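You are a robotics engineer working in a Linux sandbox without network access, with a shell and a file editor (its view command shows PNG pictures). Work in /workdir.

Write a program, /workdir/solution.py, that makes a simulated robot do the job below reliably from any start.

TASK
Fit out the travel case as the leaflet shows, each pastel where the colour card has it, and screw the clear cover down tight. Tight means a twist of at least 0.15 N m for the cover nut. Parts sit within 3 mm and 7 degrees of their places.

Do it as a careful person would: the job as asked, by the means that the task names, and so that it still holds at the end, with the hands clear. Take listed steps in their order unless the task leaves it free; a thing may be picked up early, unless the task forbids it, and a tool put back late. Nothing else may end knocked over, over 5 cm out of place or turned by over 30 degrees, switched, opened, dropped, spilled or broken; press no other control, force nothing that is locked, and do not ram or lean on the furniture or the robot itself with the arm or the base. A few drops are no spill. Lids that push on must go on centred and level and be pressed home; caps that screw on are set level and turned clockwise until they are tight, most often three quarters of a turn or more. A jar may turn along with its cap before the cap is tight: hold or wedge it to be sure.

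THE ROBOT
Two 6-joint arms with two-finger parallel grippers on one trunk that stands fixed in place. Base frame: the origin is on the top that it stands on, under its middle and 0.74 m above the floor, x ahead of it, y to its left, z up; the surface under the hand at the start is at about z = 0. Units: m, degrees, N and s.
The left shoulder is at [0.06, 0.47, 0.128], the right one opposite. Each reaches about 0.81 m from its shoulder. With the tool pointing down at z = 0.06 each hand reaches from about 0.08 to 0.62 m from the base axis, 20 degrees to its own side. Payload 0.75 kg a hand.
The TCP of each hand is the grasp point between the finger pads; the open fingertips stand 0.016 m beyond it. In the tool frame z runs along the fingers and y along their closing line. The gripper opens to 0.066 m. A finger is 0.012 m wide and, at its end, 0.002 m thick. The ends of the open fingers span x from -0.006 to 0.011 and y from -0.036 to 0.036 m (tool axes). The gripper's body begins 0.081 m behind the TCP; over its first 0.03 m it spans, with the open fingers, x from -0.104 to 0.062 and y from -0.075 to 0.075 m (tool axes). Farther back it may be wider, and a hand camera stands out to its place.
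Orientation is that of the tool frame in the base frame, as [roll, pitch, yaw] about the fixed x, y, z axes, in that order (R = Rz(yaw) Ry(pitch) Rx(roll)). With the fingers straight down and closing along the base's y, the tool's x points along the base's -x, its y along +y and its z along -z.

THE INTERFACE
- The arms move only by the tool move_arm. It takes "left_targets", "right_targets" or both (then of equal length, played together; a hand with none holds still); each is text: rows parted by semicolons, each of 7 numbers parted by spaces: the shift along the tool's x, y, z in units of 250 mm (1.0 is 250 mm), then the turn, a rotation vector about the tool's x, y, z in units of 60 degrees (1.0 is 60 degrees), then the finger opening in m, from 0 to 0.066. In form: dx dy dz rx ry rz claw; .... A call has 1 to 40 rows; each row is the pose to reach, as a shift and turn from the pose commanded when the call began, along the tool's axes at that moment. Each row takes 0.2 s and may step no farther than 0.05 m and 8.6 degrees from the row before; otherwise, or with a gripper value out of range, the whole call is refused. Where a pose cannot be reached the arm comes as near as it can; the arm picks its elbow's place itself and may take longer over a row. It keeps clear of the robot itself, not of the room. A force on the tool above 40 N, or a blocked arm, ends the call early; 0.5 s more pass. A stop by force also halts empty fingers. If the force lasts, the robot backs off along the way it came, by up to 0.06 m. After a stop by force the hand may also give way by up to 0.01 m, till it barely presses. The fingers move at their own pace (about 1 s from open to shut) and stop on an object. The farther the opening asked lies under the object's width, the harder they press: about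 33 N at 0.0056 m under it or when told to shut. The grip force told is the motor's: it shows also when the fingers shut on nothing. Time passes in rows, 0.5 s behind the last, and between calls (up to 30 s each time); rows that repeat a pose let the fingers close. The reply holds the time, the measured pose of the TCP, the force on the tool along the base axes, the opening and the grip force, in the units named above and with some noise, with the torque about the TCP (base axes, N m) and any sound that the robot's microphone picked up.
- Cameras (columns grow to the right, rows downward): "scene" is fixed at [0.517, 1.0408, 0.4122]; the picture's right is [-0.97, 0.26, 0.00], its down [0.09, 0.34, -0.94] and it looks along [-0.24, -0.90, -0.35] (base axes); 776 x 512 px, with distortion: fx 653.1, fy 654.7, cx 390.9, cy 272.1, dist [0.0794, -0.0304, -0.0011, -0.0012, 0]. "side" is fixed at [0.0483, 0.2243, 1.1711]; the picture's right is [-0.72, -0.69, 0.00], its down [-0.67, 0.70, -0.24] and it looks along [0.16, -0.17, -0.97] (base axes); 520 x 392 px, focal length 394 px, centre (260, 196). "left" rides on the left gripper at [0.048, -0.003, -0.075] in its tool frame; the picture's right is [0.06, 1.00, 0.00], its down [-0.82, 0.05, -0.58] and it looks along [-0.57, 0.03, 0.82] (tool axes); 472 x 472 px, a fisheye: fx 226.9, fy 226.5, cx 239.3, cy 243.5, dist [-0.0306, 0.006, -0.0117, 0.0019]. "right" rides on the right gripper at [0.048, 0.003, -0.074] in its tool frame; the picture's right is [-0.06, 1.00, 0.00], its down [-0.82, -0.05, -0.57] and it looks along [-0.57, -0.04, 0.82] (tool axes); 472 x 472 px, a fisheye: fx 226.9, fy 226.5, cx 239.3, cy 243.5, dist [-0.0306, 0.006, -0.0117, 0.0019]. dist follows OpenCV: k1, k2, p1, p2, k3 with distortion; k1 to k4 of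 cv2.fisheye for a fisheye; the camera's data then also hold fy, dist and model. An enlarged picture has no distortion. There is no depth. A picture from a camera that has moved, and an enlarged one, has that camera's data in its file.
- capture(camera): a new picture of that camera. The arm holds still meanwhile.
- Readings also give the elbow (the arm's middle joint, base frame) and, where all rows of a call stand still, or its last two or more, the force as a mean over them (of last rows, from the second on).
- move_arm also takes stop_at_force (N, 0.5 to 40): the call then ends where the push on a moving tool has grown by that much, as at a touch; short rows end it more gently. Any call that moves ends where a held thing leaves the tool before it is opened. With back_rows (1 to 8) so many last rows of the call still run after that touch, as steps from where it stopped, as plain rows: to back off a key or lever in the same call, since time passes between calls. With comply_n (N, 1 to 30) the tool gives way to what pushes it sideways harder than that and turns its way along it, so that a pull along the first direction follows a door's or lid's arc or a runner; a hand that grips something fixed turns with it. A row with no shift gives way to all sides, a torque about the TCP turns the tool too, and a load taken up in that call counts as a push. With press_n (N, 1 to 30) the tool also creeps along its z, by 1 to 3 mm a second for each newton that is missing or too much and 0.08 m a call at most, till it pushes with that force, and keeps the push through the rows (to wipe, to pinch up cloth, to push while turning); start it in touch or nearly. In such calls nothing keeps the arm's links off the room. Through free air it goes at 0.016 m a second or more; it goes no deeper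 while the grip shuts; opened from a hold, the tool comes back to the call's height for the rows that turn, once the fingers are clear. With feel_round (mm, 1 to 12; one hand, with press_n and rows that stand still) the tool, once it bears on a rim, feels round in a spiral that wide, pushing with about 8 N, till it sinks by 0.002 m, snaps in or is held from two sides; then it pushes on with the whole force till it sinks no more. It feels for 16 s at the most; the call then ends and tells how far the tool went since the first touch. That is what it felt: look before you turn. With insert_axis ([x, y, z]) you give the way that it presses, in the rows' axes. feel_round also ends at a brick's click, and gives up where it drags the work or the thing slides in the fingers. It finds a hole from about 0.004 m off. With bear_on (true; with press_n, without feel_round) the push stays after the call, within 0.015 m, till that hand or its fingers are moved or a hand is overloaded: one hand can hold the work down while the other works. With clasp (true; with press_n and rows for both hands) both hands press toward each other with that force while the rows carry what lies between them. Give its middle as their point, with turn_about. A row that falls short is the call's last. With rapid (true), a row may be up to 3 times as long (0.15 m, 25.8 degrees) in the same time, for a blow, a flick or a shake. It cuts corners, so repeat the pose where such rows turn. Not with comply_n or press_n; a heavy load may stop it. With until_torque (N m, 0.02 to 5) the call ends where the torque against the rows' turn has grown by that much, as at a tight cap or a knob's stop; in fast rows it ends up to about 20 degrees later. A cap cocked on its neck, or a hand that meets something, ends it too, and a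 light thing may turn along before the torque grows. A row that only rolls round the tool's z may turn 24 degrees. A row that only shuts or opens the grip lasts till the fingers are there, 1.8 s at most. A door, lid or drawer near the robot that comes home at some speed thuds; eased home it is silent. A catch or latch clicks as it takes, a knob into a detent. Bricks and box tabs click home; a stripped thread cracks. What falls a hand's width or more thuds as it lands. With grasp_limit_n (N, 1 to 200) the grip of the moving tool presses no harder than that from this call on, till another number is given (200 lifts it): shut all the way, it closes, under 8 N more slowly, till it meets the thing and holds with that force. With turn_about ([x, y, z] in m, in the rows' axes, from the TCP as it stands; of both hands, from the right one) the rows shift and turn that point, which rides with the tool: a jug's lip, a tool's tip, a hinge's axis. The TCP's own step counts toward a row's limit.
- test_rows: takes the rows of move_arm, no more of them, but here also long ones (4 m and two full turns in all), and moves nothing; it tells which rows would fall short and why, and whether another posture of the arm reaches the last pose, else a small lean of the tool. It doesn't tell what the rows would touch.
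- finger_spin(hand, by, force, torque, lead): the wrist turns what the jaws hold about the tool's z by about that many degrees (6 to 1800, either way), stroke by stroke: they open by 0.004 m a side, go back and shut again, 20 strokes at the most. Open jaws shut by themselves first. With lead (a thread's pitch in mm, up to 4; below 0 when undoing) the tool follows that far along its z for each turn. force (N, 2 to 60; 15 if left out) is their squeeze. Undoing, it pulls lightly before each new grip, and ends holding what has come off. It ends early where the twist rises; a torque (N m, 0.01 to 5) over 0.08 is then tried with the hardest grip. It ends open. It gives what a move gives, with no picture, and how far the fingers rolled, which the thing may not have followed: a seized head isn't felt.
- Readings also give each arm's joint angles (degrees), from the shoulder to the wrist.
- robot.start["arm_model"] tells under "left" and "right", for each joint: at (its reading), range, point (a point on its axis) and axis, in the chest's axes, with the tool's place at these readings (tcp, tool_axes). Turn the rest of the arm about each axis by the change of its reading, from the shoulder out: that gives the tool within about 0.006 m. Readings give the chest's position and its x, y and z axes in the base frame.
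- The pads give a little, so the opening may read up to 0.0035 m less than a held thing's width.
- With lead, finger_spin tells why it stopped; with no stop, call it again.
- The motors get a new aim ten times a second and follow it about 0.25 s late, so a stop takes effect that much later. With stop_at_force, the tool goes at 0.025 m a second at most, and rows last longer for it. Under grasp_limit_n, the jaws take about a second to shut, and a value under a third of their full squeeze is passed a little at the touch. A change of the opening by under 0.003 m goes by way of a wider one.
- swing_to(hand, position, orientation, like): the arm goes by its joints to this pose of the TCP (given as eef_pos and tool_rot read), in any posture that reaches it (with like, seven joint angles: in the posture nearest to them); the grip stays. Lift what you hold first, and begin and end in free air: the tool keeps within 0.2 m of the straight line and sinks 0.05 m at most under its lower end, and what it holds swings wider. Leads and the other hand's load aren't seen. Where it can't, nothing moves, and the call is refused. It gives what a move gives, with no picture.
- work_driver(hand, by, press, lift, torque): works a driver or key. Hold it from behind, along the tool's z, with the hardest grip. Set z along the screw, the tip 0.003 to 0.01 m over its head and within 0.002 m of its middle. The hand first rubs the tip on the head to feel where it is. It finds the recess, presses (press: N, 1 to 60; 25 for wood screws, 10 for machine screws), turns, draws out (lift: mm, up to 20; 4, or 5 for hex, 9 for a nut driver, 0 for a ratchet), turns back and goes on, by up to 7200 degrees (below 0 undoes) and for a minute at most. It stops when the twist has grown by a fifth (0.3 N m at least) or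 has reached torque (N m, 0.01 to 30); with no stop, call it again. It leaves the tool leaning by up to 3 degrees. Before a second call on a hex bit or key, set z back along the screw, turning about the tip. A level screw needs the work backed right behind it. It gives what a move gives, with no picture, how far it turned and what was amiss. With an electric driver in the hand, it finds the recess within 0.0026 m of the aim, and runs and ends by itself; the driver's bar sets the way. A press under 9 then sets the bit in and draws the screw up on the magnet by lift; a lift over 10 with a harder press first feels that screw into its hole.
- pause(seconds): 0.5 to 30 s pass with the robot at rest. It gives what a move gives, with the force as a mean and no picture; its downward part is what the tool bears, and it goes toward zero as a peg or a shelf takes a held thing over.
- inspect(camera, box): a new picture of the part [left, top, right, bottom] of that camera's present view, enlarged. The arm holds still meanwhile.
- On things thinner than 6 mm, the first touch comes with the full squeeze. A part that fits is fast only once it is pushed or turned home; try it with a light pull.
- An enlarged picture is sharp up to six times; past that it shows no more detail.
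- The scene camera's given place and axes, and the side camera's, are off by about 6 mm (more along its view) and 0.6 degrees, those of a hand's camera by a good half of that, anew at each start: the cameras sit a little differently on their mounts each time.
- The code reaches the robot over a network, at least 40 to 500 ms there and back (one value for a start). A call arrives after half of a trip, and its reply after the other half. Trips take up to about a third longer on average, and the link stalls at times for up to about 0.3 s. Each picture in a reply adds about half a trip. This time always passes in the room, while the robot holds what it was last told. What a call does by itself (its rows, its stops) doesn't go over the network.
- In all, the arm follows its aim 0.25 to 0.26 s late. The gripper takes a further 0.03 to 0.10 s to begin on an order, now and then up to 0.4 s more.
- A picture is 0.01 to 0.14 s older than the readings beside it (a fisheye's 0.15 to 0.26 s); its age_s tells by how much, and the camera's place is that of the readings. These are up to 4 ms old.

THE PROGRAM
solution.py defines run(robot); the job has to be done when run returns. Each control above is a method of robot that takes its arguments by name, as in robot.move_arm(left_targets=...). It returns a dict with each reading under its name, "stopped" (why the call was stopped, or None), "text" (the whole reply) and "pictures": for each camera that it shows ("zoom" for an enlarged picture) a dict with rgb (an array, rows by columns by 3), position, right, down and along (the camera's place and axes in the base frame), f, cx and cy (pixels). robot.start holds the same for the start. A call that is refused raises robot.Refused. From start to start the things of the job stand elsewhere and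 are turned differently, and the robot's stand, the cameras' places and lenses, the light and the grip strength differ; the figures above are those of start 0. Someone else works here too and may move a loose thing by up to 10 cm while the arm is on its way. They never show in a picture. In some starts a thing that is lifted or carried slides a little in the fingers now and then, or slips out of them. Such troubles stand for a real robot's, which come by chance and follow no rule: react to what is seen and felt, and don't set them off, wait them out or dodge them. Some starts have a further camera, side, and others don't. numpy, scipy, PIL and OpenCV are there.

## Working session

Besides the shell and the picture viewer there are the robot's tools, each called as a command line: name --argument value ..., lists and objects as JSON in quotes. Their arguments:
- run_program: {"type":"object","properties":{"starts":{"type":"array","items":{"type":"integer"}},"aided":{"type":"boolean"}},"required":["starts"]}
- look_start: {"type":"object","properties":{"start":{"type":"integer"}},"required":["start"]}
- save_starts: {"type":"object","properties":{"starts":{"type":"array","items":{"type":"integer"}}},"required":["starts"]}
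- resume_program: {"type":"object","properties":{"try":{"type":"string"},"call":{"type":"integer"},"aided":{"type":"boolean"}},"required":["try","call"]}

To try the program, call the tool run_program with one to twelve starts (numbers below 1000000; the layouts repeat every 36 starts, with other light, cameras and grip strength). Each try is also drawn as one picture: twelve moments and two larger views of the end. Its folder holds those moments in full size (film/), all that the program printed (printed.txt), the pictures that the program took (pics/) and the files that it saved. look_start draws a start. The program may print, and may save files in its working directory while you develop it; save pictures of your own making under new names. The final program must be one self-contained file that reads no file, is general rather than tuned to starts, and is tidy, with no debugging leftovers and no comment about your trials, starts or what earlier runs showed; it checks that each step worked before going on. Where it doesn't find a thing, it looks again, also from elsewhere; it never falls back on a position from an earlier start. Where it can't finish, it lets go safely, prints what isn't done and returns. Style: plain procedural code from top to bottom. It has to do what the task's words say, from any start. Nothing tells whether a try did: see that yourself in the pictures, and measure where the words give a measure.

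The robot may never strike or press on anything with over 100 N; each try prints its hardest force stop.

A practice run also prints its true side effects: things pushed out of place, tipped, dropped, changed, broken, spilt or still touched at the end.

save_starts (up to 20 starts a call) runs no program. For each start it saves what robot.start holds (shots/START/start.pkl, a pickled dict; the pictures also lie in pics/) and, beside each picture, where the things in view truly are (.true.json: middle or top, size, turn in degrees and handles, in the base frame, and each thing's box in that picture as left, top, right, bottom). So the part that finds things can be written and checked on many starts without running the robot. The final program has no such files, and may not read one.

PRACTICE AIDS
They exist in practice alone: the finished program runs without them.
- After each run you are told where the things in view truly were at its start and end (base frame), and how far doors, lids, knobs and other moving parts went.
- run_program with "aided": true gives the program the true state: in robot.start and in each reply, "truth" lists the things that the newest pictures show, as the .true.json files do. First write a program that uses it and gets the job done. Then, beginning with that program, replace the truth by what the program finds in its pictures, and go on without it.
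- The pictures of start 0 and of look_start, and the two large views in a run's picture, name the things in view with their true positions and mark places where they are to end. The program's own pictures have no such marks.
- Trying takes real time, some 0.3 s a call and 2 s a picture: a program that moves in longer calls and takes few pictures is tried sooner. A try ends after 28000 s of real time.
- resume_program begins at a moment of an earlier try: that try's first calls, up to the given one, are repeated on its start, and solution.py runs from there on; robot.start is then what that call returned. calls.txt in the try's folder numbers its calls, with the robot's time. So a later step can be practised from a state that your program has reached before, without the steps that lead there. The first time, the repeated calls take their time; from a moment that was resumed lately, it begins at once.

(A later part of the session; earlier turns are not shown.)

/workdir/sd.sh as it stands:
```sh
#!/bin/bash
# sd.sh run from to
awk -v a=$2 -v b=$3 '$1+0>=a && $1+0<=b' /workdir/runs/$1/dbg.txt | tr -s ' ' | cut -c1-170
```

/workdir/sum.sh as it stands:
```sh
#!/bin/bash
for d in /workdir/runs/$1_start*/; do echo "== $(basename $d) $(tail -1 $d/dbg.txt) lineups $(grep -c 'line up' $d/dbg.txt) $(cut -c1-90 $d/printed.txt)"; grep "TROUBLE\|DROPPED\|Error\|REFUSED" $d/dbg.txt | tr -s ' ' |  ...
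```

run_program --starts '[20,23,30,25,19,9]' --aided true

```text
start 20: the program ran to its end; ended at 936 s after 450 calls; force stops 0; side effects: none; picture: runs/027_start20/film.png
truly, at the start (base frame, m): case divider middle [0.196, 0.05, 0.015], turned 0.0 degrees; case divider middle [0.23, 0.05, 0.015], turned 0.0 degrees; case divider middle [0.264, 0.05, 0.015], turned 0.0 degrees; yellow half stick middle [0.269, -0.16, 0.012], turned 95.0 degrees; orange half stick middle [0.483, -0.272, 0.008], turned 115.0 degrees; red half stick middle [0.495, -0.344, 0.008], turned -149.0 degrees; pink half stick middle [0.496, -0.125, 0.008], turned -34.0 degrees; purple half stick middle [0.125, 0.038, 0.008], turned 85.0 degrees; blue half stick middle [0.556, -0.379, 0.008], turned -165.0 degrees; teal half stick middle [0.497, -0.184, 0.008], turned 145.0 degrees; green half stick middle [0.138, -0.247, 0.008], turned 94.0 degrees; brown half stick middle [0.22, -0.05, 0.008], turned -136.0 degrees; white half stick middle [0.506, -0.061, 0.008], turned -169.0 degrees; grey half stick middle [0.298, -0.466, 0.008], turned 16.0 degrees; black half stick middle [0.402, -0.267, 0.012], turned -135.0 degrees; clear case cover middle [0.363, 0.428, 0.011], turned -118.0 degrees
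truly, at the end (base frame, m): case divider middle [0.196, 0.05, 0.015], turned 0.0 degrees; case divider middle [0.23, 0.05, 0.015], turned 0.0 degrees; case divider middle [0.264, 0.05, 0.015], turned 0.0 degrees; yellow half stick middle [0.269, -0.16, 0.012], turned 95.0 degrees; orange half stick middle [0.483, -0.272, 0.008], turned 115.0 degrees; red half stick middle [0.495, -0.344, 0.008], turned -149.0 degrees; pink half stick middle [0.496, -0.125, 0.008], turned -34.0 degrees; purple half stick middle [0.125, 0.038, 0.008], turned 85.0 degrees; blue half stick middle [0.556, -0.379, 0.008], turned -165.0 degrees; teal half stick middle [0.497, -0.184, 0.008], turned 145.0 degrees; green half stick middle [0.138, -0.247, 0.008], turned 94.0 degrees; brown half stick middle [0.22, -0.05, 0.008], turned -136.0 degrees; white half stick middle [0.506, -0.061, 0.008], turned -169.0 degrees; grey half stick middle [0.298, -0.466, 0.008], turned 16.0 degrees; black half stick middle [0.402, -0.267, 0.012], turned -135.0 degrees; clear case cover middle [0.384, 0.048, 0.041], turned -90.0 degrees

start 23: the program ran to its end; ended at 984 s after 469 calls; force stops 0; side effects: none; picture: runs/027_start23/film.png
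truly, at the start (base frame, m): case divider middle [0.196, 0.1, 0.015], turned 0.0 degrees; case divider middle [0.23, 0.1, 0.015], turned 0.0 degrees; case divider middle [0.264, 0.1, 0.015], turned 0.0 degrees; yellow half stick middle [0.242, -0.047, 0.008], turned -57.0 degrees; orange half stick middle [0.177, -0.324, 0.008], turned -142.0 degrees; red half stick middle [0.112, 0.015, 0.008], turned 20.0 degrees; pink half stick middle [0.509, -0.178, 0.008], turned 116.0 degrees; purple half stick middle [0.266, -0.395, 0.008], turned 127.0 degrees; blue half stick middle [0.349, -0.265, 0.012], turned -83.0 degrees; teal half stick middle [0.52, -0.29, 0.008], turned 46.0 degrees; green half stick middle [0.498, -0.076, 0.008], turned -59.0 degrees; brown half stick middle [0.111, -0.135, 0.008], turned -178.0 degrees; white half stick middle [0.338, -0.169, 0.012], turned -55.0 degrees; grey half stick middle [0.271, -0.207, 0.012], turned -113.0 degrees; black half stick middle [0.146, -0.238, 0.008], turned -170.0 degrees; clear case cover middle [0.368, 0.463, 0.011], turned -149.0 degrees
truly, at the end (base frame, m): case divider middle [0.196, 0.1, 0.015], turned 0.0 degrees; case divider middle [0.23, 0.1, 0.015], turned 0.0 degrees; case divider middle [0.264, 0.1, 0.015], turned 0.0 degrees; yellow half stick middle [0.242, -0.047, 0.008], turned -57.0 degrees; orange half stick middle [0.177, -0.324, 0.008], turned -142.0 degrees; red half stick middle [0.112, 0.015, 0.008], turned 20.0 degrees; pink half stick middle [0.509, -0.178, 0.008], turned 116.0 degrees; purple half stick middle [0.266, -0.395, 0.008], turned 127.0 degrees; blue half stick middle [0.349, -0.265, 0.012], turned -83.0 degrees; teal half stick middle [0.52, -0.29, 0.008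], turned 46.0 degrees; green half stick middle [0.498, -0.076, 0.008], turned -59.0 degrees; brown half stick middle [0.111, -0.135, 0.008], turned -178.0 degrees; white half stick middle [0.338, -0.169, 0.012], turned -55.0 degrees; grey half stick middle [0.271, -0.207, 0.012], turned -113.0 degrees; black half stick middle [0.146, -0.238, 0.008], turned -170.0 degrees; clear case cover middle [0.385, 0.099, 0.041], turned -90.0 degrees

start 30: the program ran to its end; ended at 828 s after 368 calls; force stops 0; side effects: none; picture: runs/027_start30/film.png
truly, at the start (base frame, m): case divider middle [0.196, 0.1, 0.015], turned 0.0 degrees; case divider middle [0.23, 0.1, 0.015], turned 0.0 degrees; case divider middle [0.264, 0.1, 0.015], turned 0.0 degrees; yellow half stick middle [0.118, -0.159, 0.008], turned -88.0 degrees; orange half stick middle [0.371, -0.389, 0.008], turned 109.0 degrees; red half stick middle [0.16, -0.051, 0.008], turned -98.0 degrees; pink half stick middle [0.387, -0.138, 0.012], turned -160.0 degrees; purple half stick middle [0.064, -0.089, 0.008], turned 173.0 degrees; blue half stick middle [0.51, -0.381, 0.008], turned -49.0 degrees; teal half stick middle [0.496, -0.145, 0.008], turned -106.0 degrees; green half stick middle [0.408, -0.222, 0.012], turned 82.0 degrees; brown half stick middle [0.168, -0.263, 0.008], turned 19.0 degrees; white half stick middle [0.505, 0.0, 0.008], turned 161.0 degrees; grey half stick middle [0.098, 0.066, 0.008], turned -143.0 degrees; black half stick middle [0.33, -0.246, 0.012], turned -162.0 degrees; clear case cover middle [0.297, 0.437, 0.011], turned 159.0 degrees
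truly, at the end (base frame, m): case divider middle [0.196, 0.1, 0.015], turned 0.0 degrees; case divider middle [0.23, 0.1, 0.015], turned 0.0 degrees; case divider middle [0.264, 0.1, 0.015], turned 0.0 degrees; yellow half stick middle [0.118, -0.159, 0.008], turned -88.0 degrees; orange half stick middle [0.371, -0.389, 0.008], turned 109.0 degrees; red half stick middle [0.16, -0.051, 0.008], turned -98.0 degrees; pink half stick middle [0.387, -0.138, 0.012], turned -160.0 degrees; purple half stick middle [0.064, -0.089, 0.008], turned 173.0 degrees; blue half stick middle [0.51, -0.381, 0.008], turned -49.0 degrees; teal half stick middle [0.496, -0.145, 0.008], turned -106.0 degrees; green half stick middle [0.408, -0.222, 0.012], turned 82.0 degrees; brown half stick middle [0.168, -0.263, 0.008], turned 19.0 degrees; white half stick middle [0.505, 0.0, 0.008], turned 161.0 degrees; grey half stick middle [0.098, 0.066, 0.008], turned -143.0 degrees; black half stick middle [0.33, -0.246, 0.012], turned -162.0 degrees; clear case cover middle [0.386, 0.1, 0.041], turned 90.0 degrees

start 25: the program ran to its end; ended at 731 s after 370 calls; force stops 0; side effects: none; picture: runs/027_start25/film.png
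truly, at the start (base frame, m): case divider middle [0.146, 0.15, 0.015], turned 0.0 degrees; case divider middle [0.18, 0.15, 0.015], turned 0.0 degrees; case divider middle [0.214, 0.15, 0.015], turned 0.0 degrees; yellow half stick middle [0.446, 0.106, 0.008], turned 70.0 degrees; orange half stick middle [0.081, -0.326, 0.008], turned -112.0 degrees; red half stick middle [0.238, -0.168, 0.012], turned 30.0 degrees; pink half stick middle [0.338, -0.344, 0.008], turned -81.0 degrees; purple half stick middle [0.431, -0.203, 0.008], turned 52.0 degrees; blue half stick middle [0.224, -0.257, 0.012], turned -77.0 degrees; teal half stick middle [0.344, -0.202, 0.012], turned -26.0 degrees; green half stick middle [0.318, -0.067, 0.012], turned 117.0 degrees; brown half stick middle [0.454, -0.042, 0.008], turned 139.0 degrees; white half stick middle [0.46, -0.296, 0.008], turned 131.0 degrees; grey half stick middle [0.182, 0.061, 0.008], turned -173.0 degrees; black half stick middle [0.125, -0.177, 0.008], turned -110.0 degrees; clear case cover middle [0.251, 0.533, 0.011], turned -67.0 degrees
truly, at the end (base frame, m): case divider middle [0.146, 0.15, 0.015], turned 0.0 degrees; case divider middle [0.18, 0.15, 0.015], turned 0.0 degrees; case divider middle [0.214, 0.15, 0.015], turned 0.0 degrees; yellow half stick middle [0.446, 0.106, 0.008], turned 70.0 degrees; orange half stick middle [0.081, -0.326, 0.008], turned -112.0 degrees; red half stick middle [0.238, -0.168, 0.012], turned 30.0 degrees; pink half stick middle [0.338, -0.344, 0.008], turned -81.0 degrees; purple half stick middle [0.431, -0.203, 0.008], turned 52.0 degrees; blue half stick middle [0.224, -0.257, 0.012], turned -77.0 degrees; teal half stick middle [0.344, -0.202, 0.012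], turned -26.0 degrees; green half stick middle [0.318, -0.067, 0.012], turned 117.0 degrees; brown half stick middle [0.454, -0.042, 0.008], turned 139.0 degrees; white half stick middle [0.46, -0.296, 0.008], turned 131.0 degrees; grey half stick middle [0.182, 0.061, 0.008], turned -173.0 degrees; black half stick middle [0.125, -0.177, 0.008], turned -110.0 degrees; clear case cover middle [0.335, 0.15, 0.041], turned -90.0 degrees

start 19: the program ran to its end; ended at 824 s after 345 calls; force stops 0; side effects: none; picture: runs/027_start19/film.png
truly, at the start (base frame, m): case divider middle [0.146, 0.1, 0.015], turned 0.0 degrees; case divider middle [0.18, 0.1, 0.015], turned 0.0 degrees; case divider middle [0.214, 0.1, 0.015], turned 0.0 degrees; yellow half stick middle [0.469, -0.002, 0.008], turned 115.0 degrees; orange half stick middle [0.287, -0.12, 0.012], turned 48.0 degrees; red half stick middle [0.079, 0.07, 0.008], turned -178.0 degrees; pink half stick middle [0.128, -0.084, 0.008], turned 96.0 degrees; purple half stick middle [0.051, -0.136, 0.008], turned -9.0 degrees; blue half stick middle [0.453, -0.098, 0.008], turned 161.0 degrees; teal half stick middle [0.47, -0.356, 0.008], turned -77.0 degrees; green half stick middle [0.278, -0.412, 0.008], turned 153.0 degrees; brown half stick middle [0.186, -0.013, 0.008], turned -53.0 degrees; white half stick middle [0.214, -0.151, 0.012], turned -150.0 degrees; grey half stick middle [0.453, -0.24, 0.008], turned 170.0 degrees; black half stick middle [0.346, -0.138, 0.012], turned 15.0 degrees; clear case cover middle [0.356, 0.457, 0.011], turned -93.0 degrees
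truly, at the end (base frame, m): case divider middle [0.146, 0.1, 0.015], turned 0.0 degrees; case divider middle [0.18, 0.1, 0.015], turned 0.0 degrees; case divider middle [0.214, 0.1, 0.015], turned 0.0 degrees; yellow half stick middle [0.469, -0.002, 0.008], turned 115.0 degrees; orange half stick middle [0.287, -0.12, 0.012], turned 48.0 degrees; red half stick middle [0.079, 0.07, 0.008], turned -178.0 degrees; pink half stick middle [0.128, -0.084, 0.008], turned 96.0 degrees; purple half stick middle [0.051, -0.136, 0.008], turned -9.0 degrees; blue half stick middle [0.453, -0.098, 0.008], turned 161.0 degrees; teal half stick middle [0.47, -0.356, 0.008], turned -77.0 degrees; green half stick middle [0.278, -0.412, 0.008], turned 153.0 degrees; brown half stick middle [0.186, -0.013, 0.008], turned -53.0 degrees; white half stick middle [0.214, -0.151, 0.012], turned -150.0 degrees; grey half stick middle [0.453, -0.24, 0.008], turned 170.0 degrees; black half stick middle [0.346, -0.138, 0.012], turned 15.0 degrees; clear case cover middle [0.336, 0.1, 0.041], turned -90.0 degrees

start 9: the program ran to its end; ended at 771 s after 295 calls; force stops 0; side effects: none; picture: runs/027_start9/film.png
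truly, at the start (base frame, m): case divider middle [0.146, 0.1, 0.015], turned 0.0 degrees; case divider middle [0.18, 0.1, 0.015], turned 0.0 degrees; case divider middle [0.214, 0.1, 0.015], turned 0.0 degrees; yellow half stick middle [0.423, -0.38, 0.008], turned 153.0 degrees; orange half stick middle [0.271, -0.27, 0.012], turned 103.0 degrees; red half stick middle [0.258, -0.198, 0.012], turned -93.0 degrees; pink half stick middle [0.069, -0.11, 0.008], turned -139.0 degrees; purple half stick middle [0.36, -0.238, 0.012], turned -104.0 degrees; blue half stick middle [0.047, -0.23, 0.008], turned 40.0 degrees; teal half stick middle [0.353, -0.408, 0.008], turned -80.0 degrees; green half stick middle [0.164, -0.068, 0.008], turned -170.0 degrees; brown half stick middle [0.37, -0.142, 0.012], turned -71.0 degrees; white half stick middle [0.282, -0.406, 0.008], turned 25.0 degrees; grey half stick middle [0.464, -0.099, 0.008], turned 12.0 degrees; black half stick middle [0.447, -0.19, 0.008], turned 20.0 degrees; clear case cover middle [0.32, 0.363, 0.011], turned -172.0 degrees
truly, at the end (base frame, m): case divider middle [0.146, 0.1, 0.015], turned 0.0 degrees; case divider middle [0.18, 0.1, 0.015], turned 0.0 degrees; case divider middle [0.214, 0.1, 0.015], turned 0.0 degrees; yellow half stick middle [0.423, -0.38, 0.008], turned 153.0 degrees; orange half stick middle [0.271, -0.27, 0.012], turned 103.0 degrees; red half stick middle [0.258, -0.198, 0.012], turned -93.0 degrees; pink half stick middle [0.069, -0.11, 0.008], turned -139.0 degrees; purple half stick middle [0.36, -0.238, 0.012], turned -104.0 degrees; blue half stick middle [0.047, -0.23, 0.008], turned 40.0 degrees; teal half stick middle [0.353, -0.408, 0.008], turned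 -80.0 degrees; green half stick middle [0.164, -0.068, 0.008], turned -170.0 degrees; brown half stick middle [0.37, -0.142, 0.012], turned -71.0 degrees; white half stick middle [0.282, -0.406, 0.008], turned 25.0 degrees; grey half stick middle [0.464, -0.099, 0.008], turned 12.0 degrees; black half stick middle [0.447, -0.19, 0.008], turned 20.0 degrees; clear case cover middle [0.334, 0.098, 0.041], turned -90.0 degrees
```

```bash
cd /workdir; ./sum.sh 027; for s in 20 23 30 25 19 9; do echo == $s; grep "TWISTS\|SEAT nut\|LEFT nut\|left the tool" runs/027_start$s/dbg.txt | tr -s ' ' | cut -c1-130; done
```

```text
== 027_start19 345 real time 781 cpu 35 lineups 3 
== 027_start20 450 real time 919 cpu 43 lineups 3 
251 TROUBLE the fingers missed the nut
== 027_start23 469 real time 1140 cpu 37 lineups 3 
== 027_start25 370 real time 773 cpu 38 lineups 3 
== 027_start30 368 real time 784 cpu 35 lineups 3 
== 027_start9 295 real time 734 cpu 37 lineups 3 
== 20
110 LEFT nut 6.8
163 TWISTS 20.9 0.24 [-0.45 -1.15 0.34] 0.08 [0.12 0.14 0.12 0.04 0.15 0.21 0.24 0.26 0.27 0.18]
177 TWISTS 21.0 0.26 [-3.04 -1.72 0.23] 0.06 [ 0.28 0.2 -0.03 0.15 0.15 0.2 0.26 0.21 0.11 0.17]
194 TWISTS 20.7 0.26 [ 4.14 -0.88 -0.17] 0.06 [0.08 0.08 0.18 0.17 0.14 0.08 0.18 0.27 0.17 0.15]
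207 TWISTS 21.4 0.27 [-3.85 3.07 0.01] 0.06 [0.19 0.27 0.18 0.16 0.15 0.21 0.24 0.1 0.18 0.2 ]
218 SEAT nut 0.82 [-1. -0.05 1.16 -0.43 -0.48 0. ]
336 LEFT nut 7.1
392 TWISTS 20.5 0.2 [-0.37 -2.64 0.29] 0.05 [0.16 0.13 0.17 0.12 0.07 0.2 0.23 0.23 0.17 0.07]
410 TWISTS 20.7 0.24 [-0.54 -4.38 0.33] 0.07 [0.13 0.15 0.14 0.13 0.2 0.19 0.22 0.24 0.24 0.29]
427 TWISTS 21.0 0.23 [-1.46 2.76 0.06] 0.08 [0.04 0.08 0.05 0.16 0.15 0.22 0.19 0.16 0.13 0.13]
439 TWISTS 20.8 0.25 [4.28 2.39 0.67] 0.08 [0.22 0.19 0.16 0.13 0.13 0.28 0.16 0.25 0.07 0.11]
449 SEAT nut 0.86 [-1.05 0.27 0.55 -0.56 -0.55 -0.03]
== 23
111 LEFT nut 4.0
139 TWISTS 23.1 0.03 [-0.2 0.41 -0.1 ] 0.06 [ 0.03 0.08 0.03 0.03 0.02 0.06 0. -0.04 0.03 0.03]
160 TWISTS 22.9 0.05 [ 0.18 0.16 -0.1 ] 0.05 [ 0.04 0.03 0.02 0.02 0.07 0.04 -0.03 0.05 0.03 0.08]
195 TWISTS 23.3 0.06 [-4.58 -0.95 -0.27] 0.11 [-0.11 -0.03 0. 0.01 0.1 0.05 0.17 0.06 0.06 0.05]
216 TWISTS 22.7 0.11 [ 1.47 5.3 -0.17] 0.05 [-0.05 -0.05 0.11 0.08 0.07 0.1 0.14 0.13 0.07]
231 TWISTS 17.9 0.09 [-4.36 -8.13 -0.81] 0.07 [ 0.08 0.12 0.11 0.05 0.05 0.02 0.03 0.01 -0.01 0.02]
238 STOPPED stopped in row 26 (left hand): the held thing left the tool; the commanded pose is now the measured one
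255 TWISTS 23.1 0.02 [3.4 3.88 0.36] 0.07 [-0.03 -0.08 -0.02 0.02 -0.01 -0.02 0.01 -0.03 0.02 0.02]
275 TWISTS 23.1 0.24 [2.65 1.18 1.03] 0.04 [-0.04 -0.04 0.14 0.23 0.24 0.29 0.17 0.17 0.25]
289 TWISTS 18.0 0.21 [-4.89 -5.19 2.29] 0.06 [ 0.15 0.22 0.03 -0.01 -0.01 0. -0.01 0.01 0.02 0. ]
300 TWISTS 23.3 0.2 [-3.89 3.29 1.72] 0.07 [-0.02 -0.02 -0.01 -0.02 0. 0.01 -0.01 -0.02 0.11 -0.1 ]
317 TWISTS 22.6 0.24 [ 4.88 7.97 -1.01] 0.07 [0.11 0.2 0.15 0.16 0.21 0.19 0.24 0.19 0.14 0.26]
328 SEAT nut 0.77 [-1.46 0.09 1.62 -0. -1.02 -0. ]
379 LEFT nut 6.8
413 TWISTS 23.1 0.04 [-1.52 1.98 0.48] 0.06 [ 0.05 0.04 0.01 0.01 0.01 0.01 0.04 -0.01 0.04 0.01]
448 TWISTS 23.0 0.26 [2.09 0.33 0.5 ] 0.06 [-0.06 -0.06 0.05 0.12 0.15 0.18 0.26 0.27 0.27 0.25]
458 TWISTS 23.0 0.28 [-1.13 1.99 -1.02] 0.06 [0.15 0.18 0.27 0.28 0.28 0.26 0.12 0.06 0.18 0.28]
468 SEAT nut 0.85 [-0.5 -0.81 1.05 0.29 0.13 -0.01]
== 30
110 LEFT nut 6.7
163 TWISTS 22.7 0.16 [-1.78 -2.01 0.43] 0.09 [ 0.08 0.02 0. 0.11 0.16 0.17 0.22 0.16 0.15 -0.05]
176 TWISTS 23.3 0.16 [-2.39 -2.21 1.03] 0.11 [ 0.14 0.13 -0.07 0.07 0.18 0.11 0.14 0.11 0.05 0.08]
188 TWISTS 23.0 0.2 [-3.41 -0.83 0.89] 0.09 [ 0.16 0.13 0.07 0.1 0.1 0.21 0.2 -0. 0.1 0.04]
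199 TWISTS 22.6 0.2 [-2.21 1.18 0.48] 0.09 [ 0.21 0.2 -0. 0.1 0.04 0.15 0.18 0.15 -0.02 0.16]
209 SEAT nut 0.8 [ 1.52 0.43 0.79 -0.34 -0.41 -0.01]
258 LEFT nut 7.0
315 TWISTS 22.8 0.23 [-1.6 0.49 0.17] 0.04 [0.12 0.24 0.23 0.26 0.2 0.16 0.1 0.1 0.07 0.06]
331 TWISTS 22.7 0.25 [ 0.02 -1.93 0.39] 0.04 [ 0.21 0.15 0.07 0.11 0.03 0.1 0.21 0.24 0.25 -0.08]
347 TWISTS 23.1 0.24 [-1.23 -3.03 1.92] 0.05 [0.08 0.13 0.19 0.23 0.19 0.05 0.24 0.15 0.2 0.22]
358 TWISTS 23.2 0.23 [-2.83 -0.71 2.5 ] 0.06 [0.04 0.23 0.14 0.19 0.21 0.23 0.13 0.2 0.19 0.15]
367 SEAT nut 0.8 [ 1.5 0.86 0.22 -0.42 0.28 0.01]
== 25
113 LEFT nut 6.0
159 TWISTS 24.7 0.12 [-0.76 3.88 0.07] -0.0 [0.03 0.03 0.09 0.03 0.12 0.06 0.12 0.12 0.11 0.12]
174 TWISTS 17.9 0.09 [ -4.85 -10.64 0.05] 0.02 [0.09 0.08 0.09 0.08 0.06 0.07 0.07 0.11 0.07 0.02]
192 TWISTS 25.1 -0.03 [1.37 1.01 0.65] 0.06 [-0.06 -0.06 -0.03 -0.02 0.02]
206 SEAT nut 0.82 [ 0.25 0.15 3. -0.04 -0.23 0.01]
242 TWISTS 24.9 0.23 [-0.37 0.3 -0.39] 0.04 [0.2 0.23 0.19 0.17 0.09 0.12 0.19 0.15 0.24 0.27]
258 TWISTS 25.3 0.26 [-0.27 -0.7 0.03] 0.05 [0.18 0.19 0.12 0.13 0.2 0.3 0.21 0.27 0.15 0.15]
267 TWISTS 24.7 0.3 [-1.41 -1.41 0.12] 0.04 [0.14 0.21 0.3 0.22 0.27 0.16 0.16 0.23 0.36 0.31]
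276 SEAT nut 0.82 [-0.74 1.44 0.99 -0.32 -0.66 -0.01]
306 LEFT nut 6.7
359 TWISTS 25.5 0.28 [ 0. -0.5 -0.09] 0.05 [-0.05 0.13 0.07 0.18 0.23 0.28 0.33 0.27 0.27 0.28]
369 SEAT nut 0.82 [-0.38 1.35 0.11 -0.87 -0.29 -0. ]
== 19
127 LEFT nut 6.4
179 TWISTS 33.0 0.27 [2.78 2.57 0.89] 0.06 [-0.06 -0.06 0.16 0.14 0.08 0.13 0.23 0.27 0.29 0.31]
190 SEAT nut 0.81 [-0.73 1.1 0.56 -0.44 -0.89 -0. ]
218 LEFT nut 6.5
248 TWISTS 32.8 0.08 [-4.38 -0.33 0.02] 0.08 [-0.03 -0.02 -0.02 -0. -0.01 0.01 0.05 0.09 0.08 0.09]
261 SEAT nut 0.74 [-1.17 -0.25 5.03 0.36 -0.28 -0.01]
313 TWISTS 32.8 0.25 [ 1. -0.45 -0.06] 0.08 [0.15 0.1 0.09 0.12 0.14 0.25 0.26 0.25 0.25 0.03]
328 TWISTS 33.6 0.27 [ 1.14 -2.69 0.42] 0.08 [0.03 0.12 0.18 0.19 0.27 0.23 0.26 0.4 0.27 0.22]
335 TWISTS 32.7 0.28 [ 0.5 -0.2 0.19] 0.07 [0.13 0.19 0.2 0.28 0.24 0.27 0.41 0.28 0.23 0.24]
344 SEAT nut 0.78 [-0.64 0.46 1.59 -0.43 -0.64 0. ]
== 9
108 LEFT nut 6.4
161 TWISTS 32.7 0.26 [-1.15 -3.39 -0.25] 0.07 [-0.07 0.17 0.2 0.23 0.24 0.33 0.28 0.05 0.26 0.13]
169 TWISTS 32.1 0.28 [-0.18 -0.08 -0.17] 0.07 [0.2 0.23 0.24 0.33 0.28 0.05 0.26 0.13 0.22 0.31]
178 SEAT nut 0.86 [ 0.9 1.1 0.72 -0.32 -0.57 -0.01]
229 LEFT nut 6.3
283 TWISTS 31.8 0.28 [-0.71 2.8 2.76] 0.08 [-0.08 -0.08 0.05 0.16 0.21 0.21 0.24 0.28 0.3 0.28]
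294 SEAT nut 0.85 [ 0.99 -0.88 0.37 1.05 0.23 0.01]
```

```bash
cd /workdir && ./sd.sh 027_start25 112 240 | grep -v "lower\|fit#\|follow"; echo; ./sd.sh 027_start19 218 275 | grep -v "lower\|fit#\|follow"; echo;  ./sd.sh 027_start23 111 260 | grep -v "lower\|fit#\|follow"
```

```text
113 LEFT nut 6.0
115 stroke [335.03 285.88 58.22] [ 2.49 -1.08 -0.59] 0.0231 0.12 6.1
120 stroke [336.65 283.61 54.12] [1.41 0.51 0. ] 0.0224 0.07 -0.1
125 stroke [335.94 284.09 54.11] [ 1.71 -0.08 -0.7 ] 0.0224 0.11 1.9
130 stroke [337.76 283.22 53.53] [ 0.02 0.7 -1.21] 0.0224 0.11 0.8
135 stroke [336.88 284.01 52.52] [ 0.71 0.11 -0.6 ] 0.0231 0.08 1.6
140 STOPPED stopped in row 32 (left hand): the torque grew by the amount asked; the commanded pose is now the measured one
140 stroke [337.7 283.03 51.85] [ 1.31 2.81 -0.64] 0.0224 -0.05 1.9
159 TWISTS 24.7 0.12 [-0.76 3.88 0.07] -0.0 [0.03 0.03 0.09 0.03 0.12 0.06 0.12 0.12 0.11 0.12]
174 TWISTS 17.9 0.09 [ -4.85 -10.64 0.05] 0.02 [0.09 0.08 0.09 0.08 0.06 0.07 0.07 0.11 0.07 0.02]
182 STOPPED stopped in row 2 (left hand): the torque grew by the amount asked; the commanded pose is now the measured one
182 stroke [333.77 276.88 51.36] [-0.93 1.48 0.25] 0.0235 0.05 6.3
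192 TWISTS 25.1 -0.03 [1.37 1.01 0.65] 0.06 [-0.06 -0.06 -0.03 -0.02 0.02]
202 travel left gap 25 0 19
204 travel left gap 24 0 6
206 SEAT nut 0.82 [ 0.25 0.15 3. -0.04 -0.23 0.01]
215 stroke [337.32 285.47 55.88] [ 0.92 -0.19 -0.28] 0.0228 0.04 5.1
220 stroke [335.93 287.85 53.72] [-0.71 -1.12 -0.8 ] 0.0224 0.13 2.2
226 STOPPED stopped in row 8 (left hand): the torque grew by the amount asked; the commanded pose is now the measured one
226 stroke [335.18 287.24 54.91] [ 1.96 0.72 -0.17] 0.0224 -0.14 -0.2

218 LEFT nut 6.5
220 stroke [333.69 -36.92 60.01] [ 0.76 1.07 -0.46] 0.0223 0.11 6.2
226 stroke [333.69 -36.25 52.18] [-0.5 0.01 -0.39] 0.0228 0.08 1.4
231 STOPPED stopped in row 38 (right hand): the torque grew by the amount asked; the commanded pose is now the measured one
231 stroke [333.73 -35.27 51.51] [-0.79 0.6 -0.17] 0.0228 -0.08 0.2
248 TWISTS 32.8 0.08 [-4.38 -0.33 0.02] 0.08 [-0.03 -0.02 -0.02 -0. -0.01 0.01 0.05 0.09 0.08 0.09]
257 travel right gap 25 0 16
259 travel right gap 23 0 10
261 SEAT nut 0.74 [-1.17 -0.25 5.03 0.36 -0.28 -0.01]
271 stroke [333.34 -36.7 57.87] [-0.59 1.28 -0.6 ] 0.0226 0.07 5.4

111 LEFT nut 4.0
113 stroke [377.94 239.84 55.67] [ 0.82 -0.25 -0.52] 0.0229 0.11 4.6
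118 stroke [376.77 239.86 52.25] [ 0.2 -0.13 -0.8 ] 0.0226 0.12 -0.1
123 STOPPED stopped in row 32 (left hand): the torque grew by the amount asked; the commanded pose is now the measured one
123 stroke [377.38 239.35 51.66] [-0.33 0.87 -0.08] 0.0226 -0.06 0.1
139 TWISTS 23.1 0.03 [-0.2 0.41 -0.1 ] 0.06 [ 0.03 0.08 0.03 0.03 0.02 0.06 0. -0.04 0.03 0.03]
144 STOPPED stopped in row 27 (left hand): the torque grew by the amount asked; the commanded pose is now the measured one
144 stroke [376.76 240.01 51.89] [ 0.31 -0.19 -0.3 ] 0.0229 -0.1 -0.1
160 TWISTS 22.9 0.05 [ 0.18 0.16 -0.1 ] 0.05 [ 0.04 0.03 0.02 0.02 0.07 0.04 -0.03 0.05 0.03 0.08]
165 stroke [376.74 240.19 52.13] [ 0. -0.11 -0.4 ] 0.0226 0.1 2.2
171 stroke [378.22 237.16 51.46] [1.26 1.89 0.08] 0.0226 0.09 0.9
179 STOPPED stopped in row 4 (left hand): the torque grew by the amount asked; the commanded pose is now the measured one
179 stroke [380.39 237.13 51.68] [-1.19 -0.71 -0.16] 0.0222 -0.08 0.2
195 TWISTS 23.3 0.06 [-4.58 -0.95 -0.27] 0.11 [-0.11 -0.03 0. 0.01 0.1 0.05 0.17 0.06 0.06 0.05]
201 STOPPED stopped in row 16 (left hand): the torque grew by the amount asked; the commanded pose is now the measured one
201 stroke [378.65 236.88 51.53] [-0.59 4.23 -0.37] 0.0229 -0.06 2.3
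216 TWISTS 22.7 0.11 [ 1.47 5.3 -0.17] 0.05 [-0.05 -0.05 0.11 0.08 0.07 0.1 0.14 0.13 0.07]
231 TWISTS 17.9 0.09 [-4.36 -8.13 -0.81] 0.07 [ 0.08 0.12 0.11 0.05 0.05 0.02 0.03 0.01 -0.01 0.02]
238 STOPPED stopped in row 26 (left hand): the held thing left the tool; the commanded pose is now the measured one
238 stroke [374.44 233.51 51.92] [16.59 17.96 1.25] 0.0 -0.04 0.4
255 TWISTS 23.1 0.02 [3.4 3.88 0.36] 0.07 [-0.03 -0.08 -0.02 0.02 -0.01 -0.02 0.01 -0.03 0.02 0.02]
```

```bash
cd /workdir && cat > cl.py <<'EOF'
# cl.py RUN_startN from to : per-call readings of the moved hand
import sys,pickle,numpy as np
L=pickle.load(open(f'/workdir/runs/{sys.argv[1]}/log.pkl','rb'))
for i in range(int(sys.argv[2]),int(sys.argv[3])+1):
    n,k,r=L[i]
    if n!='move_arm' or isinstance(r,str): print(i,n,r if isinstance(r,str) else '');continue
    h='left' if 'left_targets' in k else 'right';rows=np.array([x.split() for x in k[h+'_targets'].split(';')],float)
    print(i,len(rows),np.round(rows[-1,:3]*250,1),round(rows[-1,5]*60),'|',np.round(np.array(r[h+'_eef_pos'])*1e3,1),r[h+'_joint angles'][4:],'w',round(r[h+'_grip_width']*1e3,1),'F',r[h+'_force'],'T',r[h+'_torque'][2],(r['stopped'] or '')[28:60])
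EOF
python3 cl.py 027_start25 138 198 | tr -s ' '
```

```text
138 3 [-0.7 0.1 -0.7] 0 | [337.8 288.8 49.9] [-2.1, 56.9, 154.5] w 37.1 F [1.9, -0.5, -0.1] T -0.01 
139 4 [-0. 0. 0.] 0 | [337.5 288.6 50. ] [-2.0, 56.9, 154.6] w 22.8 F [0.3, 0.0, -0.7] T -0.02 
140 38 [-0. 0. 0.9] -50 | [338.8 291.4 49.4] [-2.5, 56.9, -103.7] w 22.4 F [-1.6, 1.0, 1.9] T -0.05 ): the torque grew by the amount
141 4 [0. 0. 0.] 0 | [338.4 291.7 49.6] [-2.4, 57.0, -103.7] w 37.4 F [-1.7, 0.4, 1.7] T 0.03 
142 4 [-3.9 4.1 1.4] 0 | [338.7 291.3 49.5] [-2.4, 57.0, -103.5] w 36.7 F [-5.1, 5.9, 5.1] T 0.01 
143 3 [-2.8 1.1 -0.1] 0 | [338.7 291.1 49.5] [-2.5, 57.2, -102.8] w 36.7 F [-5.4, 7.6, 4.7] T 0.05 
144 3 [-2.7 0.9 -0.1] 0 | [337.8 288.1 49.8] [-2.5, 57.0, -102.2] w 37.4 F [-1.2, 4.2, 1.1] T 0.01 
145 13 [-0. 0. 0.] 101 | [336.4 279.8 49.3] [-2.4, 56.7, 156.4] w 37.4 F [-0.2, 0.3, 2.2] T -0.1 
146 3 [-4.2 -3.3 -0.9] 0 | [336.5 280. 49.3] [-2.3, 56.6, 156.2] w 37.4 F [2.3, -5.8, 0.4] T -0.04 
147 2 [ 0. -0. 0.] 4 | [336.3 281.6 49.5] [-2.2, 56.9, 151.9] w 37.4 F [2.5, -3.9, 1.3] T -0.02 
148 2 [-0. 0. 0.] 4 | [335.9 283.1 49.6] [-2.3, 56.8, 147.9] w 37.4 F [-0.4, -0.6, 1.1] T 0.01 
149 4 [ 0. -0. 0.] 0 | [338. 284. 49.5] [-2.5, 56.5, 148.1] w 21.4 F [2.7, -1.9, 1.5] T -0.06 
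150 2 [ 0. -0. 0.] 4 | [337.6 283.8 49.6] [-2.4, 56.6, 144.4] w 21.4 F [2.5, -1.0, -0.9] T 0.03 
151 2 [0. 0. 0.] 4 | [337.3 283.6 49.6] [-2.3, 56.7, 140.6] w 21.4 F [1.5, -2.9, -0.2] T 0.03 
152 2 [0. 0. 0.] 4 | [336.9 283.5 49.6] [-2.2, 56.8, 136.2] w 21.4 F [0.8, -2.5, -0.4] T 0.08 
153 2 [0. 0. 0.] 4 | [336.3 283.7 49.4] [-2.1, 56.9, 132.0] w 21.4 F [-0.2, -0.9, 0.2] T 0.02 
154 2 [-0. 0. 0.] 4 | [336.2 283.7 49.3] [-2.2, 56.9, 128.7] w 21.4 F [2.4, -2.9, 2.1] T 0.12 
155 2 [0. 0. 0.] 4 | [336.1 283.7 49.3] [-2.1, 56.9, 124.1] w 21.4 F [0.7, -1.7, 3.7] T 0.05 
156 2 [-0. 0. 0.] 4 | [336. 283.8 49.3] [-2.1, 56.9, 120.5] w 21.4 F [1.2, -3.0, 4.3] T 0.11 
157 2 [ 0. 0. -0.] 4 | [335.9 283.8 49.3] [-2.1, 56.9, 116.3] w 21.4 F [0.3, -2.7, 2.9] T 0.11 
158 2 [ 0. -0. 0.] 4 | [335.8 283.9 49.3] [-2.1, 56.8, 112.3] w 21.4 F [-1.2, -1.4, 3.6] T 0.1 
159 2 [0. 0. 0.] 4 | [335.7 283.9 49.4] [-2.2, 56.8, 108.5] w 21.4 F [1.3, -2.1, 4.3] T 0.11 
160 4 [ 0. -0. 0.] 0 | [335.7 284.2 49.6] [-2.3, 56.9, 108.5] w 36.0 F [-1.0, -0.2, 1.5] T -0.03 
161 5 [ 7.5 -3.1 0.8] 0 | [336.7 283.7 49.6] [-2.5, 57.2, 109.2] w 35.7 F [-5.3, 6.5, 5.3] T 0.06 
162 3 [ 3.6 -0.9 -0.1] 0 | [337.6 281.1 49.5] [-2.4, 57.2, 109.2] w 35.7 F [-6.2, 7.1, 7.4] T -0.01 
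163 2 [-0. -0. -0.] 0 | [337.7 281. 49.5] [-2.5, 57.2, 109.3] w 35.4 F [-5.5, 6.7, 6.5] T 0.0 
164 3 [0.8 0.5 0.1] 0 | [337.5 280.6 49.6] [-2.4, 57.3, 109.4] w 36.0 F [-2.3, 4.9, 3.5] T -0.02 
165 2 [-0. 0. -0.] 4 | [337.3 278.5 49.6] [-2.5, 57.2, 105.9] w 36.4 F [-1.5, 2.5, 1.4] T 0.08 
166 2 [-0. -0. 0.] 4 | [336.7 276.4 49.7] [-2.4, 57.0, 102.0] w 36.4 F [-1.9, 0.9, 1.7] T 0.02 
167 4 [-0. 0. 0.] 0 | [331.5 272. 49.4] [-1.9, 57.7, 102.0] w 0.0 F [-5.3, 1.5, 3.2] T 0.09 
168 2 [-0. 0. 0.] 4 | [331.8 271.4 49.2] [-1.8, 57.5, 98.3] w 0.0 F [-6.4, 0.1, 2.3] T 0.1 
169 2 [ 0. -0. 0.] 4 | [331.6 271.1 49.2] [-1.8, 57.5, 94.0] w 0.0 F [-3.7, -1.4, 3.5] T 0.08 
170 2 [-0. -0. 0.] 4 | [331.4 271. 49.3] [-1.7, 57.5, 89.9] w 0.0 F [-6.5, 0.0, 2.9] T 0.09 
171 2 [ 0. -0. 0.] 4 | [331.3 270.7 49.3] [-1.7, 57.5, 86.1] w 0.0 F [-5.4, 0.1, 2.8] T 0.09 
172 2 [-0. -0. 0.] 4 | [331.3 270.3 49.2] [-1.6, 57.5, 81.7] w 0.0 F [-4.9, -0.5, 3.4] T 0.13 
173 2 [ 0. -0. 0.] 4 | [331.2 270. 49.3] [-1.5, 57.5, 77.9] w 0.0 F [-7.1, 0.5, 2.9] T 0.09 
174 2 [0. 0. 0.] 4 | [331.8 269.4 49.3] [-1.6, 57.3, 73.6] w 0.0 F [-4.5, -0.7, 3.7] T 0.04 
175 4 [0. 0. 0.] 0 | [333. 266.9 49.2] [-1.5, 56.7, 73.6] w 36.7 F [-4.0, -1.5, 2.2] T 0.02 
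176 7 [-12.6 13. -2.6] 0 | [338.8 286.6 49.6] [-2.1, 56.9, 71.2] w 37.1 F [3.8, -3.9, 0.3] T 0.06 
177 6 [ 7.6 -8.9 2.8] 0 | [338.6 285.1 49.3] [-2.5, 56.9, 72.6] w 36.7 F [-2.9, 4.8, 3.3] T -0.01 
178 4 [ 5. -2.5 -0.2] 0 | [337.9 282.6 49.4] [-2.6, 57.0, 73.4] w 37.1 F [-3.2, 6.7, 4.1] T 0.0 
179 2 [0. 0. 0.] 0 | [337.9 282.5 49.4] [-2.6, 57.1, 73.4] w 37.1 F [-3.1, 6.7, 3.5] T 0.02 
180 3 [ 1.5 -0.7 -0. ] 0 | [337.5 282.2 49.4] [-2.7, 57.1, 73.7] w 37.1 F [-0.3, 6.5, 3.2] T -0.02 
181 4 [ 0. 0. -0.] 0 | [333.8 282.5 49.6] [-2.5, 58.0, 74.1] w 26.9 F [-8.4, 7.7, 10.3] T 0.2 
182 29 [0. 0. 0.6] -131 | [332.9 284. 49.9] [-2.7, 58.5, 72.1] w 23.5 F [-4.3, 4.1, 6.3] T 0.05 : the torque grew by the amount 
183 4 [-0. -0. 0.] 0 | [331.3 285.8 50.4] [-2.4, 59.1, 72.2] w 36.4 F [-1.3, 0.5, 1.6] T 0.04 
184 4 [ 0.9 -6.2 1.3] 0 | [335.6 281.8 49.9] [-2.5, 58.6, 72.3] w 36.0 F [-6.6, 4.6, 3.6] T -0.04 
185 5 [-0. 0. 0.] -83 | [335.7 275.6 49.7] [-2.6, 58.1, 155.2] w 36.7 F [-2.0, 0.9, 1.4] T -0.1 
186 3 [-4.2 -1. -0.7] 0 | [336.6 276.3 49.8] [-2.5, 58.0, 155.2] w 36.4 F [2.6, -3.5, 2.4] T 0.04 
187 2 [-0. 0. -0.] 4 | [336.4 277.6 49.6] [-2.5, 58.2, 151.5] w 36.7 F [1.7, -3.1, 1.7] T 0.05 
188 2 [-0. 0. -0.] 4 | [336.6 278.8 49.8] [-2.5, 58.0, 147.5] w 36.4 F [1.8, -1.8, 4.5] T 0.07 
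189 4 [ 0. 0. -0.] 0 | [340.4 278.4 50.4] [-2.4, 57.3, 146.8] w 14.6 F [5.9, -3.0, 0.2] T -0.03 
190 2 [ 0. 0. -0.] 4 | [339.8 277.9 50.4] [-2.4, 57.4, 143.0] w 13.9 F [5.2, -5.5, 3.1] T 0.03 
191 2 [-0. 0. 0.] 4 | [338.7 277.3 50.4] [-2.3, 57.5, 139.4] w 13.9 F [4.0, -4.9, 0.9] T 0.04 
192 2 [ 0. 0. -0.] 4 | [337.9 277.3 50.4] [-2.3, 57.7, 135.3] w 13.9 F [2.4, -4.1, 0.7] T 0.08 
193 4 [-0. 0. -0.] 0 | [336.8 279. 50.1] [-2.6, 58.1, 135.3] w 37.1 F [0.7, -1.1, -0.6] T 0.01 
194 4 [6.9 0.2 0.5] 0 | [337. 278.8 49.8] [-2.6, 58.5, 135.5] w 36.7 F [-4.1, 5.7, 4.6] T -0.03 
195 3 [ 2.4 0.8 -0.1] 0 | [337. 278.5 49.8] [-2.6, 58.5, 135.8] w 37.1 F [-3.9, 5.7, 3.6] T -0.02 
196 3 [ 2.1 0.8 -0.1] 0 | [337.5 277.3 49.8] [-2.6, 58.8, 136.3] w 37.1 F [-3.7, 6.5, 3.9] T 0.0 
197 2 [-0. -0. 0.] 0 | [337.5 277. 49.8] [-2.6, 58.8, 136.3] w 37.1 F [-3.9, 4.5, 3.8] T 0.03 
198 3 [ 0.3 0.6 -0. ] 0 | [337.6 276.8 49.8] [-2.7, 58.8, 136.5] w 37.1 F [-4.1, 7.3, 5.6] T 0.06 
```

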